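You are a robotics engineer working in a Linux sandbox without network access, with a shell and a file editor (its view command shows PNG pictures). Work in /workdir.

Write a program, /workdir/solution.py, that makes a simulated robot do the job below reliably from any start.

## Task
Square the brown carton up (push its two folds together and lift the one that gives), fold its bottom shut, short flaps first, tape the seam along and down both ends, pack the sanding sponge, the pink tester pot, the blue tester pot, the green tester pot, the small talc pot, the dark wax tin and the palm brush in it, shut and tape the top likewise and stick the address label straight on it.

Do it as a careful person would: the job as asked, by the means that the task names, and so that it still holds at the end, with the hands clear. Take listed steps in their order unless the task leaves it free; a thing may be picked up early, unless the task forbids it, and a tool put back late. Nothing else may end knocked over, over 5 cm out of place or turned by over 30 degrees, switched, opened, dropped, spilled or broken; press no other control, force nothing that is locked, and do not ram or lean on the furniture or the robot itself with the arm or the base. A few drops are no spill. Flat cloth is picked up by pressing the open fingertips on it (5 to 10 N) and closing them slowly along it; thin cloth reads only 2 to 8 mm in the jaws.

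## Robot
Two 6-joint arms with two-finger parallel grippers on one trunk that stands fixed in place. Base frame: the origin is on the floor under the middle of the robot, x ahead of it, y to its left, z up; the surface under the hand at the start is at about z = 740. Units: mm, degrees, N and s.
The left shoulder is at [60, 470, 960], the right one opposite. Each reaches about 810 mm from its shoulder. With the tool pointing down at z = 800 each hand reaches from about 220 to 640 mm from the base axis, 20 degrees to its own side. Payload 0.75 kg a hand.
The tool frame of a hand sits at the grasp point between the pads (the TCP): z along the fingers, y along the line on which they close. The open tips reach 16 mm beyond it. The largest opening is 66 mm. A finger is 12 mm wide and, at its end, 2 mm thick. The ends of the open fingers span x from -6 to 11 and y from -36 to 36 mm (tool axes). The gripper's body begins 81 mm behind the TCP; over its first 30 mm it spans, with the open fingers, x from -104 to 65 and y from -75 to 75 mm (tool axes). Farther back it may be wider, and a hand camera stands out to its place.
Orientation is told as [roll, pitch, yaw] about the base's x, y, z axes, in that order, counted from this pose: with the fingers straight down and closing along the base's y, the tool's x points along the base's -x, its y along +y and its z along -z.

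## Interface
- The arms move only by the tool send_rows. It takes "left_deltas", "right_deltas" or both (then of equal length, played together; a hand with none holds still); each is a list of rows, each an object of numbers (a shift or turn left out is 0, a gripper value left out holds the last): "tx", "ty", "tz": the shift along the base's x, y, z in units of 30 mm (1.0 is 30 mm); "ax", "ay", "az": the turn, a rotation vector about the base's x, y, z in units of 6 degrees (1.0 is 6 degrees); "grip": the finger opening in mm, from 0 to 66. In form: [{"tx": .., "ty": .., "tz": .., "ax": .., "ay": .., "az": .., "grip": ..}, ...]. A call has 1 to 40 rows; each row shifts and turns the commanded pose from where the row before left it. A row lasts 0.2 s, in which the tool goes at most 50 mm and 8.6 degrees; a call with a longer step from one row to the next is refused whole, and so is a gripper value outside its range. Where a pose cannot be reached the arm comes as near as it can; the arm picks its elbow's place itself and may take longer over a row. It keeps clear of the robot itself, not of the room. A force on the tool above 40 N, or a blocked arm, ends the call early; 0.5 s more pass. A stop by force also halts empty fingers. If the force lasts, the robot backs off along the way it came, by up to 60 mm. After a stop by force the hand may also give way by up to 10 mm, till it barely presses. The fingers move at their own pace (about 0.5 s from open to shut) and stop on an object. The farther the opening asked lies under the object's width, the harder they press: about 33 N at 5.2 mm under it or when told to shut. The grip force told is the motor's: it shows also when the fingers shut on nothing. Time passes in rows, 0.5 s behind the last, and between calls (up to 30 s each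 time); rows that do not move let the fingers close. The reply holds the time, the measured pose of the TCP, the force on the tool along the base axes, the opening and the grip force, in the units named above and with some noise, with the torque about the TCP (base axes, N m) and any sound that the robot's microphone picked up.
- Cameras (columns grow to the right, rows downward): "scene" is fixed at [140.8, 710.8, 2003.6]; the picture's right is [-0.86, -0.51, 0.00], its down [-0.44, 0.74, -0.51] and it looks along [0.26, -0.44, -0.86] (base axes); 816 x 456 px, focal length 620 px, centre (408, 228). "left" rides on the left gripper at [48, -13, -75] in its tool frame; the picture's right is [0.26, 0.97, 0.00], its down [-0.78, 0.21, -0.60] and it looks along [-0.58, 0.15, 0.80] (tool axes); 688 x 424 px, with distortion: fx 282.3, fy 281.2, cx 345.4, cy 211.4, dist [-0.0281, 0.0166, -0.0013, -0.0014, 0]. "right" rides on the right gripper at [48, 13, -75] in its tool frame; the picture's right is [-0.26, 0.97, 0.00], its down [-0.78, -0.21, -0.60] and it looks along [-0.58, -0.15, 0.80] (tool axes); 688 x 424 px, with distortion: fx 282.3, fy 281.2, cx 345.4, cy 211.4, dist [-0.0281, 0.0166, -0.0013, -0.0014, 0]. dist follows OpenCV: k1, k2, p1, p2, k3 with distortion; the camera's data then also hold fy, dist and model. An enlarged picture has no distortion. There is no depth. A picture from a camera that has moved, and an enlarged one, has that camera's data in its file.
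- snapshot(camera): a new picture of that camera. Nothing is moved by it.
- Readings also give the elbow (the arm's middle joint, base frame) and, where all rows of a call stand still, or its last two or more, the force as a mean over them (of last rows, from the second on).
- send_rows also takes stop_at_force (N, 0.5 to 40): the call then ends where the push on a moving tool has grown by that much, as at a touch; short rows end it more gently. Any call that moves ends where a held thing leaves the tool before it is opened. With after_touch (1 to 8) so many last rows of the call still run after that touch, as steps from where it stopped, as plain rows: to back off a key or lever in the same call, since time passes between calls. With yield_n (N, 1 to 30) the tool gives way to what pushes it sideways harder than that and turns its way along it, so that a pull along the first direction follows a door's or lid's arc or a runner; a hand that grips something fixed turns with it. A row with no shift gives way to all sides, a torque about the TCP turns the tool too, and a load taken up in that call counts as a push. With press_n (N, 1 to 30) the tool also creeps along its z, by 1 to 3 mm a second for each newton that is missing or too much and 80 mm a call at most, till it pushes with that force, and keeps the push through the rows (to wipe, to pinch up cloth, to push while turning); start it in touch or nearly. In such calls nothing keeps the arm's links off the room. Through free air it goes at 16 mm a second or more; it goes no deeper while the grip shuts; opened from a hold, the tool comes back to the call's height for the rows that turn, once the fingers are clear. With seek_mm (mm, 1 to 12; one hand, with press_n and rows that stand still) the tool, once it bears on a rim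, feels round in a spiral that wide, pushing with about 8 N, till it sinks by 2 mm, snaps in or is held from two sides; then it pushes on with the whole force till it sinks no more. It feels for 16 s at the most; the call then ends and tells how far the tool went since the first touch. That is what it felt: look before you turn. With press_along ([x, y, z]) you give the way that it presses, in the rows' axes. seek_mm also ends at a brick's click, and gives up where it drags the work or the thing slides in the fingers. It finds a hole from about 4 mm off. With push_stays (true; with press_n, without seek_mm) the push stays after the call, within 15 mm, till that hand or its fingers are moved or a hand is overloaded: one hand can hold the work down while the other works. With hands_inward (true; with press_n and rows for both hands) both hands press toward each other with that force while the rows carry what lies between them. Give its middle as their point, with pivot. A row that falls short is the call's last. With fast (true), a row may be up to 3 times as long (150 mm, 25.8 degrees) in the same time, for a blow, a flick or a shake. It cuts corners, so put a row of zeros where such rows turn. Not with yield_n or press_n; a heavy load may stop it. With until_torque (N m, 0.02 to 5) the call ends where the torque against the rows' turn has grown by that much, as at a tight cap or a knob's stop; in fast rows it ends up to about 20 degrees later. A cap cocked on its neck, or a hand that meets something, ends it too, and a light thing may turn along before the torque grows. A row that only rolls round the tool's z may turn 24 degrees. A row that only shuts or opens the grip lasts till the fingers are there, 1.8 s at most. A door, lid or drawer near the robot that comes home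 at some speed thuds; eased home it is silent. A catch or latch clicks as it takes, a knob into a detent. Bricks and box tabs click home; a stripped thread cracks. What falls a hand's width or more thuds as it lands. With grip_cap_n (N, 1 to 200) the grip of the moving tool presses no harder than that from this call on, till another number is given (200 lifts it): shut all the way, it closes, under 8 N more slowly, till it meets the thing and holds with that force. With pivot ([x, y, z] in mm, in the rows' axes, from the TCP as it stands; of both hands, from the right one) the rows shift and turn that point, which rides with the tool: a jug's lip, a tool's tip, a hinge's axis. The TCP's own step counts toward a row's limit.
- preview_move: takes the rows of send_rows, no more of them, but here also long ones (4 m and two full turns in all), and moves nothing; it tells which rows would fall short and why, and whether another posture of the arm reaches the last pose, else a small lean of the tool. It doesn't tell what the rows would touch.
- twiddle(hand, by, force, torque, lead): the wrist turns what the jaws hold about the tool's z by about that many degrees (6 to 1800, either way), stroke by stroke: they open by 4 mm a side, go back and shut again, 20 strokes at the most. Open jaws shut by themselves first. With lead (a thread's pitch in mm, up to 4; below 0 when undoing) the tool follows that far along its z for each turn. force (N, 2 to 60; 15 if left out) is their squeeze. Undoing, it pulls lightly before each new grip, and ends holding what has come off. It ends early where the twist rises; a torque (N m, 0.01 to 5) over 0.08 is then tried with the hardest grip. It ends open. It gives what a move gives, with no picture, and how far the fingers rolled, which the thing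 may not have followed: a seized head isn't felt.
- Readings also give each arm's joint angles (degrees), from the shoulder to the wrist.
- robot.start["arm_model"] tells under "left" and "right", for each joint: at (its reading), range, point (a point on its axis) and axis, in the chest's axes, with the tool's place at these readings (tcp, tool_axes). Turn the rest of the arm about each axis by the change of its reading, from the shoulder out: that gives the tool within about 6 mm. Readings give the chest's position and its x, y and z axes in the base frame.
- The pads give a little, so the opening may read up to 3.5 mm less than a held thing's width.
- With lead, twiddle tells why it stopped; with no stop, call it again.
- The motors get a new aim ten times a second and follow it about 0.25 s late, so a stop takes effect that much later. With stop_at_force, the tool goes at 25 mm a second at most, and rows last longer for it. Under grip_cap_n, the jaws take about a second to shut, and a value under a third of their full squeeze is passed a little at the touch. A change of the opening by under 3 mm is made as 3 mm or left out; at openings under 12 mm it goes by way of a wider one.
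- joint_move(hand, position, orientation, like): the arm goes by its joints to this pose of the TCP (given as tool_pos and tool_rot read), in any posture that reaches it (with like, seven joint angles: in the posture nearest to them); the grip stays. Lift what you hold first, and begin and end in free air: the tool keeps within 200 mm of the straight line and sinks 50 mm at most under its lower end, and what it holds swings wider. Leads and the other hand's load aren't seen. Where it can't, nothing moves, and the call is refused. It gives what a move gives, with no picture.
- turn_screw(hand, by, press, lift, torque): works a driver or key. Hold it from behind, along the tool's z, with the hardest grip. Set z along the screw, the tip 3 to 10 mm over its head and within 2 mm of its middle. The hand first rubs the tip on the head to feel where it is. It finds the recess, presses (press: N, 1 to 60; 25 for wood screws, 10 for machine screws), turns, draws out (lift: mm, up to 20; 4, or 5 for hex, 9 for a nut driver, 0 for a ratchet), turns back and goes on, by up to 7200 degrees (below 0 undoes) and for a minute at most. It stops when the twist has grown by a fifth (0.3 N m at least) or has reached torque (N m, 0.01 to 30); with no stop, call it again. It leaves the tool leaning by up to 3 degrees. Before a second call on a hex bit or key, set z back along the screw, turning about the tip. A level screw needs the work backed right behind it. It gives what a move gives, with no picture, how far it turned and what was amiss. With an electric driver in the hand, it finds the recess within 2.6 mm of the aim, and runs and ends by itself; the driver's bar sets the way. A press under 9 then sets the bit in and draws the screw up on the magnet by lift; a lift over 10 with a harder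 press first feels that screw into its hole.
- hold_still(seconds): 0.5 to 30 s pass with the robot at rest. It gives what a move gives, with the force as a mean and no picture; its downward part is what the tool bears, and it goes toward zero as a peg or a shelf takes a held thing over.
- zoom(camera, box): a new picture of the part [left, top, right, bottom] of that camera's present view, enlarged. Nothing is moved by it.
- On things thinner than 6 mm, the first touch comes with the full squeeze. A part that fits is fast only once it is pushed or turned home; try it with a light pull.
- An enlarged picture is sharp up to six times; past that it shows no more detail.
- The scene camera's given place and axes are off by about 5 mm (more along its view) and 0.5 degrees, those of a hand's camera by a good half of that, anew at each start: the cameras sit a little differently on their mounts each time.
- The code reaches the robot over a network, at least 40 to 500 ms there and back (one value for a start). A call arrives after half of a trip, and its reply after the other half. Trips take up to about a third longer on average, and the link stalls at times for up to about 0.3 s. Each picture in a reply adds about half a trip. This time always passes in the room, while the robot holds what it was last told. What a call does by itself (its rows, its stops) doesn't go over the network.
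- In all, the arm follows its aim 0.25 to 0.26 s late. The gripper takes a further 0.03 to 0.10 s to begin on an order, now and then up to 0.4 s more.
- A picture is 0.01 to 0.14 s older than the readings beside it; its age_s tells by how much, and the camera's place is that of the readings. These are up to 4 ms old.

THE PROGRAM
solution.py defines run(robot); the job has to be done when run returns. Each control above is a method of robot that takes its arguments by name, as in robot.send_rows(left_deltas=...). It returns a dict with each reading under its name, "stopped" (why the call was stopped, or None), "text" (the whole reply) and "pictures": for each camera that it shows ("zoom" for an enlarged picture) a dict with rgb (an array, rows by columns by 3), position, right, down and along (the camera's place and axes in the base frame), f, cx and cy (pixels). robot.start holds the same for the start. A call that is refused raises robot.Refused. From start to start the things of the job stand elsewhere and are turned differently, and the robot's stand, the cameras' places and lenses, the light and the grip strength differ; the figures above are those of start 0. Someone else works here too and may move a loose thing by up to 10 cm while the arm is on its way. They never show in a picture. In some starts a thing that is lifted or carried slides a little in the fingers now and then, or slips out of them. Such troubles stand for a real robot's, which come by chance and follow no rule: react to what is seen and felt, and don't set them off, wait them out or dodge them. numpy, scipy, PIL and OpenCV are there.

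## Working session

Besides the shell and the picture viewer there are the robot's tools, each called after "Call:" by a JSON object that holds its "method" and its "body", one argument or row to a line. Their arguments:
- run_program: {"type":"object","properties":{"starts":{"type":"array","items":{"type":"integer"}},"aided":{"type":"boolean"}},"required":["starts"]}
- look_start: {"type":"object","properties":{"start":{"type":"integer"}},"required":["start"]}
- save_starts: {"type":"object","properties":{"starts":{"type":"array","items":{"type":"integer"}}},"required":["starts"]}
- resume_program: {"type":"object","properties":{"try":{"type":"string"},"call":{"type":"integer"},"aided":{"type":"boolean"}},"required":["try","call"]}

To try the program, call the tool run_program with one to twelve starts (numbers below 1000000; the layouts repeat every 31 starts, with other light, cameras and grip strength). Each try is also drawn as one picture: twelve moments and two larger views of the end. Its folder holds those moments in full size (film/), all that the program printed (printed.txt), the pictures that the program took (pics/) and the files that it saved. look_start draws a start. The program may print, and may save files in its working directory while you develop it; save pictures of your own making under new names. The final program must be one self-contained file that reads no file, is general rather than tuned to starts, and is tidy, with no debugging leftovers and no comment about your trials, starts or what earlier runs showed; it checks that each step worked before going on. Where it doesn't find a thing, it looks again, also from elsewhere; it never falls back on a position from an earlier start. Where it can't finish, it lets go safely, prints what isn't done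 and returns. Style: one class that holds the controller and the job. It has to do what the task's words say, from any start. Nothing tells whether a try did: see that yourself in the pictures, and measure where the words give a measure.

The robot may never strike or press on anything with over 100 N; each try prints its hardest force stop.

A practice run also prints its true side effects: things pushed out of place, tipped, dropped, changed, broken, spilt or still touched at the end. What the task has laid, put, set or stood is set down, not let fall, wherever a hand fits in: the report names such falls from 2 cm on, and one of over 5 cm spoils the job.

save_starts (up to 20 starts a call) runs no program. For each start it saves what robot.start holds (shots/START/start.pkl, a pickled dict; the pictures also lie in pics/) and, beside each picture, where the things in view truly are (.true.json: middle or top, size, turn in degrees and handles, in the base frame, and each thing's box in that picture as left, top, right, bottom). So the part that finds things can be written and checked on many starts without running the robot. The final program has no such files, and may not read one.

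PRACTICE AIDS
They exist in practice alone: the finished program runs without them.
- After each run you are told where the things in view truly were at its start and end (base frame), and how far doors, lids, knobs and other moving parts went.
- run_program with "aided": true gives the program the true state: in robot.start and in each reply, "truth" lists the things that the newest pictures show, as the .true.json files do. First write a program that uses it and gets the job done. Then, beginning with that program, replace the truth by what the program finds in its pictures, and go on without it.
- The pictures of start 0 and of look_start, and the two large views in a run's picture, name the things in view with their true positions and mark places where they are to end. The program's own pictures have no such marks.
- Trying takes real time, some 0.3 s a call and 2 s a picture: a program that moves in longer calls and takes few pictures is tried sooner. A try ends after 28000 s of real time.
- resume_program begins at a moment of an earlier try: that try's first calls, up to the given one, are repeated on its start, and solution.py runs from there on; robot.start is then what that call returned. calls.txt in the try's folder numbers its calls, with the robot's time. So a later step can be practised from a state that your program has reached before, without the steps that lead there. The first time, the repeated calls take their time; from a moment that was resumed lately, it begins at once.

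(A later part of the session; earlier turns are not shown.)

```bash
cd /workdir; cat src/m_motion.py src/n_look.py
```

```text
class CartonPacker:
    """Controller and job."""

    def __init__(self, robot):
        self.robot = robot
        self.reading = robot.start
        self.errors = {"scene": np.zeros(6), "left": np.zeros(12), "right": np.zeros(12)}
        self.way = {hand: np.zeros(6) for hand in HANDS}
        self.load = {hand: None for hand in HANDS}
        self.lever = {hand: np.zeros(3) for hand in HANDS}
        self.carried = {hand: [] for hand in HANDS}
        self.blocks = {"deck": DECK, "table": (np.array([500.0, 0.0, 600.0]), np.eye(3), np.array([600.0, 900.0, 200.0]))}
        self.goal, self.force, self.aim, self.sounds = {}, {}, {}, []
        for hand in HANDS:
            self.adopt(hand)
        self.overview = self.shoot("scene")

    # ---- Readings and motion ----

    def read_angles(self, hand, reply):
        reading = reply if hand + "_tool_pos" in reply else self.reading
        tool = Rotation.from_euler("xyz", reading[hand + "_tool_rot"], degrees=True).as_matrix() @ DOWN
        tip = np.array(reading[hand + "_tool_pos"]) + tool[:, 2] * TIP
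        told = np.delete(np.array(reading[hand + "_joint angles"], float), 2)
        exact = inverse(hand, (tip, tool), told)
        return exact if np.abs(exact - told).max() < 0.3 else told

    def angles(self, hand):
        return self.read_angles(hand, self.reading) + self.errors[hand][6:]

    def pose(self, hand):
        return forward(hand, self.angles(hand))

    def planned(self, hand):
        return forward(hand, self.goal[hand])

    def gap(self, hand):
        return self.reading[hand + "_finger_gap"]

    def command(self, hand):
        """The pose to ask for so that the soft arm comes to rest at its goal, pushing as wanted."""
        q = self.goal[hand]
        tip, tool = forward(hand, q)
        torque = joint_torques(hand, q, self.force[hand], tip + tool @ self.lever[hand])
        if self.load[hand] is not None:
            weight, place = self.load[hand]
            torque += joint_torques(hand, q, EZ * weight, tip + tool @ place)
        return forward(hand, q - self.errors[hand][6:] + SAG + PLAY * self.way[hand] + np.degrees(torque / STIFFNESS))

    def adopt(self, hand):
        """Takes the place where the arm stands as its goal."""
        self.goal[hand], self.force[hand] = self.angles(hand), np.zeros(3)
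        self.aim[hand] = self.command(hand)

    def send(self, rows, grips=None, **options):
        """Plays rows (six numbers each) for one hand or both; tells whether they ran through."""
        count = len(next(iter(rows.values())))
        for first in range(0, count, 40):
            deltas = {}
            for hand, own in rows.items():
                part = [dict(zip(("tx", "ty", "tz", "ax", "ay", "az"), map(float, row))) for row in own[first:first + 40]]
                if grips and hand in grips and first == 0:
                    part[0]["grip"] = float(grips[hand])
                deltas[hand + "_deltas"] = part
            self.reading = self.robot.send_rows(**deltas, **options)
            for line in self.reading["text"].splitlines():
                if line.startswith("heard:"):
                    self.sounds += line[6:].replace(",", " ").split()
            if self.reading["stopped"]:
                for hand in rows:
                    self.adopt(hand)
                return False
        return True

    def follow(self, steps, grips=None, rest=0, **options):
        """Leads the arms through steps, each {hand: (joint angles, force)}."""
        hands = [hand for hand in HANDS if hand in steps[0]]
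        rows = {hand: [] for hand in hands}
        for step in steps:
            new = {}
            for hand in hands:
                q, self.force[hand] = step[hand]
                self.way[hand] = np.clip(self.way[hand] + (q - self.goal[hand]) / 0.3, -1, 1)
                self.goal[hand] = q
                aim = self.command(hand)
                new[hand], self.aim[hand] = row_between(self.aim[hand], aim), aim
            parts = int(max(max(norm(row[:3]) / 1.6, norm(row[3:]) / 1.4) for row in new.values())) + 1
            for hand in hands:
                rows[hand] += [new[hand] / parts] * parts
        for hand in hands:
            rows[hand] += [np.zeros(6)] * rest
        return self.send(rows, grips, **options)

    def move(self, *ways, step=25.0, grips=None, rest=0, **options):
        """Moves in straight lines through ways, each {hand: (tip, axes[, force to push with])}."""
        hands = [hand for hand in HANDS if any(hand in way for way in ways)]
        here = {hand: (*self.planned(hand), self.force[hand]) for hand in hands}
        q = {hand: self.goal[hand] for hand in hands}
        steps = []
        for way in ways:
            there = {hand: (*way[hand], np.zeros(3))[:3] if hand in way else here[hand] for hand in hands}
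            count = max(max(norm(there[hand][0] - here[hand][0]) / step, norm(there[hand][2] - here[hand][2]) / 4,
                            norm(turn_vector(there[hand][1] @ here[hand][1].T)) / min(7.0, 2 + step / 5)) for hand in hands)
            count = int(count) + 1
            for k in range(1, count + 1):
                steps.append({})
                for hand in hands:
                    pose = between(here[hand], there[hand], k / count)
                    q[hand] = inverse(hand, pose, q[hand])
                    steps[-1][hand] = (q[hand], pose[2])
            here = there
        return self.follow(steps, grips, rest, **options)

    def shift(self, step=25.0, **by):
        return self.move({hand: shifted(self.planned(hand), vector) for hand, vector in by.items()}, step=step)

    def settle(self, *hands, tries=2, within=2.0):
        """Takes out what free arms still miss their goals by."""
        for _ in range(tries):
            rows = {hand: row_between(self.pose(hand), self.planned(hand)) for hand in hands}
            rows = {hand: row for hand, row in rows.items()
                    if norm(self.pose(hand)[0] - self.planned(hand)[0]) > within or norm(row[3:]) * 6 > 1.0}
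            if not rows:
                return
            parts = int(max(max(norm(row[:3]), norm(row[3:])) for row in rows.values())) + 1
            self.send({hand: [row / parts] * parts for hand, row in rows.items()})

    def grip(self, cap=200, **openings):
        self.send({hand: [np.zeros(6)] * 3 for hand in openings}, openings, grip_cap_n=cap)

    def touch(self, hand, direction, depth, force=7.0):
        """Feels its way along a direction; tells whether it met something."""
        return not self.move({hand: shifted(self.planned(hand), direction * depth)}, step=4, stop_at_force=force)

    def glide(self, *targets, grips=None):
        """Takes the arms straight through their joints' space to each of these sets of angles."""
        here, steps = {hand: self.goal[hand] for hand in targets[0]}, []
        for there in targets:
            count = int(max(np.abs(there[hand] - here[hand]).max() for hand in there) / 6) + 1
            steps += [{hand: (here[hand] + (there[hand] - here[hand]) * k / count, np.zeros(3)) for hand in there}
                      for k in range(1, count + 1)]
            here = there
        return self.follow(steps, grips)

    def clearance(self, angles, *unheeded):
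        """How far the arms, at these angles, keep from the things around and from each other."""
        balls = {hand: arm_balls(hand, angles.get(hand, self.goal[hand]), self.carried[hand]) for hand in HANDS}
        (left, left_radii), (right, right_radii) = balls.values()
        least = (np.linalg.norm(left[:, None] - right, axis=2) - left_radii[:, None] - right_radii).min()
        for hand in angles:
            centres, radii = balls[hand]
            least = min(least, *((block_distance(centres, block) - radii).min() for name, block in self.blocks.items()
                                 if name not in unheeded))
        return least

    def swing(self, poses, grips=None, posture=0):
        """Takes the hands through free air to poses, by a detour if need be."""
        start = {hand: self.goal[hand] for hand in poses}
        end = {hand: postures(hand, pose)[posture] for hand, pose in poses.items()}

        def aside(angles, lift, pull):
            moved = {}
            for hand, q in angles.items():
                tip, tool = forward(hand, q)
                home = unit(at_height(SHOULDER[hand] + 200 * EX - tip, 0) + EY * SIDE[OTHER[hand]])
                moved[hand] = np.clip(inverse(hand, (tip + lift * EZ + pull * home, tool), q), LOWEST + 2, HIGHEST - 2)
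            return moved

        def room(route):
            return min(self.clearance({hand: a[hand] + (b[hand] - a[hand]) * share for hand in a})
                       for a, b in zip([start] + route, route) for share in np.linspace(0.1, 1, 10))

        wanted = min(20.0, self.clearance(start) - 3, self.clearance(end) - 3)
        routes = [[end]] + [[aside(start, lift, pull), aside(end, lift, pull), end]
                            for lift, pull in ((50, 0), (50, 70), (110, 40), (20, 150), (110, 140), (180, 100), (180, 220))]
        route = next((route for route in routes if room(route) >= wanted), None) or max(routes, key=room)
        self.glide(*route, grips=grips)
        self.settle(*poses)

    # ---- Looking ----

    def shoot(self, camera, middle=None, half=330.0):
        """A picture by a hand's camera or the scene camera, the latter enlarged to the part around a middle."""
        if middle is None:
            reply = self.robot.snapshot(camera=camera)
        else:
            whole = self.overview.view
            size = np.array(whole.rgb.shape[1::-1])
            part = size * min(2 * half * whole.f / norm(middle - whole.eye) / size[1], 1)
            corner = np.clip(project(whole, middle) - part / 2, 0, size - part)
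            reply = self.robot.zoom(camera=camera, box=[int(k) for k in (*corner, *(corner + part))])
        picture, = reply["pictures"].values()
        return Shot(camera, view_of(picture), None if camera == "scene" else self.read_angles(camera, reply))

    def view(self, camera, *part):
        return corrected(self.shoot(camera, *part), self.errors[camera])

    def park(self, *hands):
        self.swing({hand: (np.array([300.0, -SIDE[hand] * 500, 1090.0]), axes(leaning(EX, 15), -EX)) for hand in hands}, dict.fromkeys(hands, 66))

    def viewpoints(self, hand, target, count):
        """Poses from which a hand's camera sees the target, in postures as unlike each other as can be."""
        eyes = [np.array([x, -SIDE[hand] * y, z]) for x in (270, 340, 410) for y in (0, 100, 200, 300) for z in (1030, 1110)]
        poses = [viewing(hand, eye, target, heading(side)) for eye in eyes for side in range(0, 360, 45) if norm((eye - target)[:2]) < 300]
        poses = [pose for pose in poses if self.ease(hand, [pose]) > 30 and postures(hand, pose)[0][4] > 30]
        angles = np.array([postures(hand, pose)[0] for pose in poses]) * [2, 2, 1, 1, 1, 0.5]
        chosen = [np.argmin(np.linalg.norm(angles - angles.mean(axis=0), axis=1))]
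        while len(chosen) < count:
            chosen.append(np.argmax(np.linalg.norm(angles[:, None] - angles[chosen], axis=2).min(axis=1)))
        return [poses[k] for k in sorted(chosen, key=lambda k: angles[k, 5])]

    def find_flat_carton(self):
        view = self.view("scene")
        middle = np.array([390.0, 0.0, TABLE])
        shift, _, yaw = max(((*seek([Sight(view, lying_carton(*middle[:2], yaw, 2), None)], looks_brown, TABLE, 240, 15), yaw)
                             for yaw in range(-120, -49, 10)), key=lambda found: found[1])
        view = self.view("scene", middle + shift)
        place, share = fit(lambda p: [Sight(view, lying_carton(*p, 2), brownness)], [*(middle + shift)[:2], yaw], [20, 20, 8])
        return place if share[0] > 0.25 else None

    def calibrate(self, place):
        """Finds the errors of joints and cameras from pictures of the flat carton; gives the views, or None if they don't agree."""
        middle = at_height(place, TABLE)
        shots = [self.shoot("scene", middle)]
        for hand in HANDS:
            for pose in self.viewpoints(hand, middle, 7):
                self.swing({hand: pose})
                shots.append(self.shoot(hand))
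            self.park(hand)
        shots.append(self.shoot("scene", middle))

        def errors(values):
            return dict(zip(("scene", *HANDS), np.split(values[3:], [6, 18])))

        def stage(values):
            solids = lying_carton(*values[:3], 2)
            return [Sight(corrected(shot, errors(values)[shot.camera]), solids, brownness) for shot in shots]

        arm = [2.0] * 3 + [0.3] * 3 + [1.0, 0.6, 0.7, 3.0, 2.0, 2.0]
        values, shares = fit(stage, [*place] + [0] * 30, [15, 15, 3] + [5] * 3 + [0.5] * 3 + arm * 2, (60, 50, 40, 30, 20, 12, 6, 3, 3))
        self.log('calibration', values, shares); self.shots = shots
        if np.sort(shares)[2] < 0.25:
            return None
        for hand in HANDS:
            self.goal[hand] = self.goal[hand] + errors(values)[hand][6:] - self.errors[hand][6:]
        self.errors = errors(values)
        return [sight.view for sight in stage(values)]
```

```bash
cd /workdir; cat src/p_fold.py src/q_tape.py src/r_turn.py
```

```text
    # ---- Squaring up and standing ----

    def square_up(self, centre, yaw):
        """Pushes the two folds together, lifts the one that gives and bends the walls past square."""
        u, v = level_axes(yaw)
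        line = at_height(centre, TABLE) - 30 * v
        frames = {"left": axes(leaning(u, 18), u), "right": axes(leaning(-u, 5), -v)}
        spots = {"left": line - 140 * u, "right": line + 308 * u}
        self.swing({hand: (spots[hand] + 100 * EZ, frames[hand]) for hand in HANDS}, dict.fromkeys(HANDS, 0))
        self.move({hand: (spots[hand] + 22 * EZ, frames[hand]) for hand in HANDS}, step=15)
        self.settle(*HANDS)
        folds = {}
        for hand, along in (("left", -124), ("right", 292)):
            self.touch(hand, -EZ, 40)
            folds[hand] = at_height(line + along * u, self.pose(hand)[0][2])

        def push(force, angle=0, lean=(18, 0), slide=0, lift=0):
            c, s = cos_sin(angle)
            left = folds["left"] + u * slide
            right = folds["right"] + u * (170 * (c - 1) + slide) + EZ * 170 * s
            squeeze = unit(right - left) * force
            return {"left": (left, axes(leaning(u, lean[0]), u) @ about_z(lean[1]), squeeze),
                    "right": (right, frames["right"], EZ * lift - squeeze)}

        self.move(push(0), push(8), step=8, rest=2)
        for force in (12, 16, 20, 24, 27, 30, 33):
            self.move(push(force, lift=8), rest=4)
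            self.rep(force)
            if self.pose("right")[0][2] - folds["right"][2] > 18:
                break
        self.move(push(14, 14), push(10, 22, slide=5), push(7, 35, (22, 0), 20), push(5, 50, (32, 90), 45), step=8)

        def bend(angle, levelled, lean):
            c, s = cos_sin(angle)
            tip = turn(v * np.degrees(np.arctan2(170 * s, 240 + 170 * c)) * levelled)
            left, right = tip @ (-240 * u), tip @ (170 * (c * u + s * EZ))
            middle = line + u * (110 - (left + right) @ u / 2)
            return {"left": (middle + left - 2 * u + 2 * EZ, axes(leaning(u, lean), -v), 2 * u),
                    "right": (middle + right - 4 * EZ, axes(leaning(-u, 10), -v), -2 * u)}

        for args in ((60, .5, 35), (75, .8, 38), (90, 1, 40), (105, 1, 45), (120, 1, 50), (135, 1, 55)):
            self.move(bend(*args), step=10, rest=1)
        self.move(bend(135, 1, 55), rest=20); self.see('over')
        self.move(*(bend(*args) for args in ((120, .9, 55), (105, .6, 55), (95, .3, 55), (85, .1, 50), (75, 0, 50), (60, 0, 50))), step=10)
        self.shift(left=-30 * u + 5 * EZ, right=40 * u + 50 * EZ)
        self.shift(left=-20 * u + 130 * EZ, right=20 * u + 30 * EZ)

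    def stand(self, centre, yaw, spot):
        """Takes the lying carton by the short flaps that face the robot and stands it on its other end."""
        ways = []
        for tipped in range(0, 91, 15):
            share = tipped / 90
            c, s = cos_sin(tipped)
            middle = at_height(centre + (spot - centre) * share, TABLE + 140 * s + 88 * c + 25)
            ways.append(stand_grip(middle, yaw + (-90 - yaw) * share, tipped, splay=20 * share))
        before, holding = stand_grip(centre, yaw, 0, back=65), stand_grip(centre, yaw, 0)
        above = {hand: shifted(pose, 50 * EZ) for hand, pose in stand_grip(centre, yaw, 0, 50, back=90).items()}
        self.swing(above, dict.fromkeys(HANDS, 56))
        self.move(before)
        self.settle(*HANDS)
        self.move(holding, step=12)
        self.settle(*HANDS, tries=1)
        self.grip(left=0, right=0); self.see('held')
        self.move(*ways, step=15)
        self.settle(*HANDS)
        self.move({hand: shifted(self.planned(hand), -45 * EZ) for hand in HANDS}, step=4, stop_at_force=8)
        self.grip(left=30, right=30)
        middle = at_height(spot, 880)
        self.move(stand_grip(middle, -90, 90, 22, 5), stand_grip(middle, -90, 90, 7, 5, depth=-25), step=15, grips=dict.fromkeys(HANDS, 40))

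    # ---- Folding ----

    def crease_short_flaps(self, rim, yaw, spot):
        """Takes the carton by its short flaps to a spot and starts the crease of each."""
        def hold(hand, fold, at=spot, turned=-90.0, radius=50.0):
            return {hand: short_flap_grip(at, turned, hand, fold, -20, radius)}

        def both(fold, *args):
            return {**hold("left", fold, *args), **hold("right", fold, *args)}

        self.swing(both(-10, rim, yaw, 115), dict.fromkeys(HANDS, 56))
        self.move(both(-3, rim, yaw), step=12)
        self.settle(*HANDS, tries=1)
        self.grip(left=0, right=0); self.see('held')
        self.move(*(both(-3, rim + (spot - rim) * share + 5 * EZ, yaw + (-90 - yaw) * share) for share in (0, 0.5, 1)), both(-3), step=15)
        self.move({**hold("left", 15), **hold("right", -14)}, hold("left", 30), hold("left", 42), hold("left", 18), step=10)
        self.grip(left=30)
        self.move(hold("left", 18, radius=110), shifted_way(hold("left", -20, radius=110), 30 * EZ + 40 * EY), step=20); self.see('left')
        self.move(*(hold("right", fold) for fold in (0, 15, 30, 42, 18)), step=10)
        self.grip(right=30)
        self.move(hold("right", 18, radius=110), shifted_way(hold("right", -20, radius=110), 30 * EZ - 40 * EY), step=20); self.see('right')

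    def tuck_short_flaps(self, rim, yaw, splay):
        """Bends both short flaps so far in that they spring back no higher than level."""
        u, _ = level_axes(yaw)

        def push(fold, lean, off=6.0, lift=0.0):
            return {hand: (on_flap(rim + SIDE[hand] * HALF_LENGTH * u + (lift - 3.5) * EZ, -SIDE[hand] * u, fold, 62, off),
                           axes(leaning(-SIDE[hand] * u, lean), -SIDE[hand] * u)) for hand in HANDS}

        bends = [push(*args) for args in ((15, 35), (30, 33), (50, 30), (70, 30), (90, 30), (110, 25), (125, 18), (140, 10), (150, 5), (158, 0))]
        self.swing(push(-splay, 35, 50, 75), dict.fromkeys(HANDS, 40))
        self.move(push(-splay, 35, 50, 20), push(-splay, 35, 24), step=15)
        self.settle(*HANDS); self.see('ready')
        self.move(*bends[:3], step=8); self.see('50')
        self.move(*bends[3:], step=8)
        self.reading = self.robot.hold_still(seconds=25); self.see('in')
        self.move(*bends[-2:3:-1], push(70, 30, 25), push(50, 30, 25, 60), step=15); self.see('rest')

    def shut_long_flaps(self, rim, yaw, spot, new_yaw, splay):
        """Carries the carton by its long flaps, folds them, and leaves the left hand on both across the seam."""
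        def hold(at, turned, radius=32.0, out=0.0):
            u, v = level_axes(turned)
            return {"left": (at + (HALF_WIDTH + out) * v - 45 * u + radius * EZ, tilted(-u, v, 20, 0, 1)),
                    "right": (at - (HALF_WIDTH + out) * v + 58 * u + (radius + 15) * EZ, tilted(u, v, 20, 0, -1))}

        carrying = [hold(rim + (spot - rim) * share + 2 * EZ, yaw + (new_yaw - yaw) * share) for share in np.linspace(0, 1, 7)]
        self.swing(hold(rim, yaw, 110, 1.4 * splay), dict.fromkeys(HANDS, 56))
        self.move(hold(rim, yaw, 60, 1.2 * splay), hold(rim, yaw, 32, 0.6 * splay), step=12)
        self.settle(*HANDS, tries=1)
        self.grip(left=0, right=0); self.see('held')
        self.move(hold(rim, yaw), *carrying, hold(spot, new_yaw), step=15)
        self.settle(*HANDS, tries=1); self.see('carried')
        u, v = level_axes(new_yaw)
        holding = self.planned("left")

        def near(fold, radius=70.0, off=3.0, effort=1.0):
            push = flap_force(v, fold, radius) * effort
            return {"right": (on_flap(spot - HALF_WIDTH * v + 20 * u, v, fold, radius, off), tilted(u, v, 25, -17, -1), push),
                    "left": (*holding, -v * (push @ v))}

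        def far(fold, lean, radius, opening, effort=1.0):
            point = on_flap(spot + HALF_WIDTH * v - 45 * u, -v, fold, radius, 3)
            return {"left": (*by_finger(point, tilted(-u, v, 20, -lean, 1), v, opening), flap_force(-v, fold, radius) * effort)}

        self.grip(right=40)
        self.move(near(0, 105, 0, 0), near(0, 105, 30 + splay, 0), near(0, 70, 20 + splay, 0), step=15)
        self.grip(right=0)
        self.settle("right")
        self.move(*(near(fold) for fold in (0, 15, 30, 45, 60, 75, 90)), step=8)
        self.move({"right": (*self.planned("right"), -18 * EZ)}, rest=2); self.see('pressed'); self.rep('')
        self.move(far(20, 20, 32, 6, 0), far(35, 35, 32, 6, 0), step=8); self.see('creased')
        self.grip(left=28)
        self.move(far(25, 20, 70, 28, 0), step=12); self.see('opened')
        self.move(*(far(fold, lean, 71, 28) for fold, lean in ((40, 15), (55, 10), (72, 5), (90, 0))), step=8)
        self.move({"left": (*self.planned("left"), -24 * EZ), "right": self.planned("right")}, rest=2)
        self.shift(right=80 * EZ + 30 * u - 40 * v); self.see('shut'); self.rep('')

    # ---- Taping ----

    def on_gun(self, roller, frame):
        """The right hand's pose that puts the gun it holds there."""
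        return roller + frame @ self.gun_hold[0], frame @ self.gun_hold[1]

    def roller(self):
        tip, tool = self.pose("right")
        return tip + tool @ self.lever["right"]

    def hold_gun(self, hold):
        self.gun_hold = place, frame = hold
        self.lever["right"] = -frame.T @ place
        self.load["right"] = (GUN_WEIGHT[0], frame.T @ (GUN_WEIGHT[1] - place))
        self.carried["right"] = [np.column_stack([(GUN_BALLS[:, :3] - place) @ frame, GUN_BALLS[:, 3]])]

    def take_gun(self, roller, yaw):
        """Takes the gun by its handle, as near to the roll as the fingers go."""
        self.gun_hold = GUN_HOLD
        along = heading(yaw)
        grasp = self.on_gun(roller, about_z(yaw))
        self.swing({"right": shifted(backed(grasp, 70), 60 * EZ)}, {"right": 50})
        self.move({"right": backed(grasp, 60)}, {"right": shifted(grasp, 9 * EZ - 6 * along)}, step=12)
        self.settle("right")
        self.touch("right", -EZ, 25)
        self.shift(right=3 * EZ)
        self.touch("right", along, 16)
        self.shift(right=-3 * along)
        self.grip(right=0); self.look('gripped', cam='right')
        self.gun_rest = self.pose("right")
        self.hold_gun(GUN_HOLD)
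        self.shift(right=170 * EZ - 30 * EY)

    def return_gun(self):
        above = shifted(self.gun_rest, 170 * EZ - 30 * EY)
        self.move({"right": above}, {"right": shifted(self.gun_rest, 35 * EZ)})
        self.settle("right")
        self.touch("right", -EZ, 50)
        self.lever["right"], self.load["right"], self.carried["right"] = np.zeros(3), None, []
        self.move({"right": self.planned("right")})
        self.grip(right=50)
        self.move({"right": backed(self.planned("right"), 70)}, step=12)
        self.shift(right=100 * EZ)

    def tape(self, top, yaw, depth):
        """Runs the gun up the far end, along the seam and down the near end; tells whether the strip is whole."""
        u, v = level_axes(yaw)
        wall = HALF_LENGTH + 3 + ROLLER

        def at(along, up, lean, inward=0.0, down=0.0, aside=0.0):
            return {"right": (*self.on_gun(top + along * u + aside * v + up * EZ, gun_axes(-u, lean)), inward * u - down * EZ)}

        def place():
            offset = self.roller() - top
            return offset @ u, offset[2]

        self.move(at(wall + 36, -20, 8, aside=-130), at(wall + 36, -50, 4))
        self.settle("right")
        self.gauge_gun(top, yaw)
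        self.move(at(wall + 18, -52, 4))
        self.settle("right")
        self.sounds.clear()
        self.move(at(wall, -52, 4), at(wall, -52, 4, -7), step=6, rest=3); print('press', np.round(place()))
        self.move(at(wall, -12, 4, -7), step=6); print('up', np.round(place()))
        edge = place()[0]
        for landing in (edge - 18, edge - 25, edge - 32):
            self.move(at(edge + 3, 0, 4, -5), at(edge + 3, 12, 4, -2), at(edge, 24, 4), at(landing + 6, 28, 4), step=5); print('over', np.round(place()))
            self.move(at(landing, 26, 4), step=5)
            self.settle("right"); print('above', np.round(place()))
            self.move(at(landing, 18, 4, 0, 2), at(landing, 14, 4, -1, 8), step=4, rest=1); print('landed', np.round(place()))
            if place()[1] > 5:
                break
        self.move(at(landing - 8, ROLLER, 5, -1, 16), at(50, ROLLER, 10, -1, 16), step=8, rest=2); self.look('50')
        steady = (top + 60 * v + 10 * u, tilted(-u, v, 20, 35, 1))
        self.move({"left": self.planned("left")})
        self.shift(left=25 * EZ)
        self.move({"left": shifted(steady, 20 * EZ - 30 * u)}, grips={"left": 0})
        self.move({"left": shifted(steady, 20 * EZ)}, {"left": steady}, {"left": (*steady, -22 * EZ)}, step=6, rest=2)
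        height = place()[1]
        self.move(at(0, height, 20, -1, 13), at(-95, height, 48, -1, 12), step=8, rest=2)
        last = place()
        height = last[1]
        for along in range(-99, -150, -4):
            self.move(at(along, height, 48, 0, 9), step=8)
            if place()[1] < last[1] - 4:
                break
            last = place()
        level = last[1] - ROLLER; print('corner', np.round(last), np.round(place()))
        for beyond in (15, 21, 27):
            if place()[1] < last[1] - 9 and place()[0] < last[0] - 12:
                break
            self.move(at(last[0] - beyond, level + 4, 49), at(last[0] - beyond, level - 10, 50), step=5); print('past', np.round(place()))
        end = last[0] - 8
        self.move(at(end, level - 8, 52, 3), at(end, level - 12, 54, 7), step=4, rest=2); print('below', np.round(place()))
        self.move(at(end, level - depth, 54, 7), step=5, rest=2)
        lowest = level - depth - np.clip(place()[1] - level + depth, 0, 12)
        self.move(at(end, lowest, 54, 7), step=5, rest=1); self.look('down', top - u * 130 - EZ * 30, 120)
        whole = "snap" not in self.sounds and self.sounds.count("rip") >= 6 and place()[1] < level - depth + 14
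        for out, lean in ((0, 48), (0, 43), (-3, 38)):
            if "snap" not in self.sounds:
                self.move(at(end + out, lowest, lean, 4), step=5, rest=2)
        self.move(at(end - 40, level - depth + 5, 35), at(end - 50, 50, 10)); self.look('off', top - u * 130 - EZ * 30, 120)
        self.move({"left": self.planned("left")})
        self.shift(left=100 * EZ + 120 * v)
        self.move(at(-60, 60, 10, aside=-60), at(wall, 40, 10, aside=-130))
        return whole

    # ---- Turning over ----

    def insist(self, way, step):
        """Goes to a way's poses, taking its forces up again after a stop."""
        for _ in range(3):
            if self.move(way, step=step):
                return
            self.move({hand: (*self.planned(hand), pose[2]) for hand, pose in way.items()})

    def turn_over(self, top, yaw, spot):
        """Takes two opposite corners between the open fingers, rolls the carton over and sets it on its bottom."""
        pinch = corner_pinch
        def log(t): self.see(t); self.rep('')
        low, high, down = top - 78 * EZ, at_height(spot, 950), at_height(spot, TABLE + 78)
        first, last = yaw - bearing(CORNER), -80.0
        self.swing(shifted_way(pinch(low, first, 0, 35, off=65), 30 * EZ), dict.fromkeys(HANDS, 50))
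        self.move(pinch(low, first, 0, 25, off=45))
        self.settle(*HANDS)
        self.move(pinch(low, first, 0, 25), pinch(low, first, 0, 25, 14), step=6, rest=2)
        self.grip(12, left=40, right=40); log('pinched')
        self.insist(pinch(low + 25 * EZ, first, 0, 25, 14), 10)
        self.insist(pinch(high, last, 0, 0, 14), 10); log('up')
        for roll in (60, 120, 180):
            self.insist(pinch(high, last, roll, 0, 14), 15)
        log('180')
        self.insist(pinch(high - 60 * EZ, last, 180, 25, 14), 10); log('mid')
        self.insist(pinch(down + 15 * EZ, last, 180, 32, 14), 10); log('low')
        self.insist(pinch(down - 10 * EZ, last, 180, 32, 12), 4); log('down')
        self.move(pinch(down - 10 * EZ, last, 180, 32), grips=dict.fromkeys(HANDS, 54), grip_cap_n=200)
        self.move(pinch(down, last, 180, 32, off=40), shifted_way(pinch(down, last, 180, 45, off=75), 120 * EZ), step=15)

    def swivel(self, top, yaw, spot):
        """Slides the shut carton to a spot and turns it there until its seam runs across in front of the robot."""
        here, there = top - 28 * EZ, at_height(spot, top[2] - 28)
        first = yaw - bearing(CORNER)
        self.swing(shifted_way(corner_pinch(here, first, 180, 45, off=60), 50 * EZ), dict.fromkeys(HANDS, 50))
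        self.move(corner_pinch(here, first, 180, 40, off=42))
        self.settle(*HANDS)
        self.move(corner_pinch(here, first, 180, 40), corner_pinch(here, first, 180, 40, 9), step=6, rest=2); self.see('pinched')
        for share in (0.5, 1.0):
            self.insist(corner_pinch(here + (there - here) * share, first + (-112 - first) * share, 180, 40, 9), 10)
        self.move(corner_pinch(there, -112, 180, 40, off=35), shifted_way(corner_pinch(there, -112, 180, 50, off=60), 110 * EZ), step=12)
```

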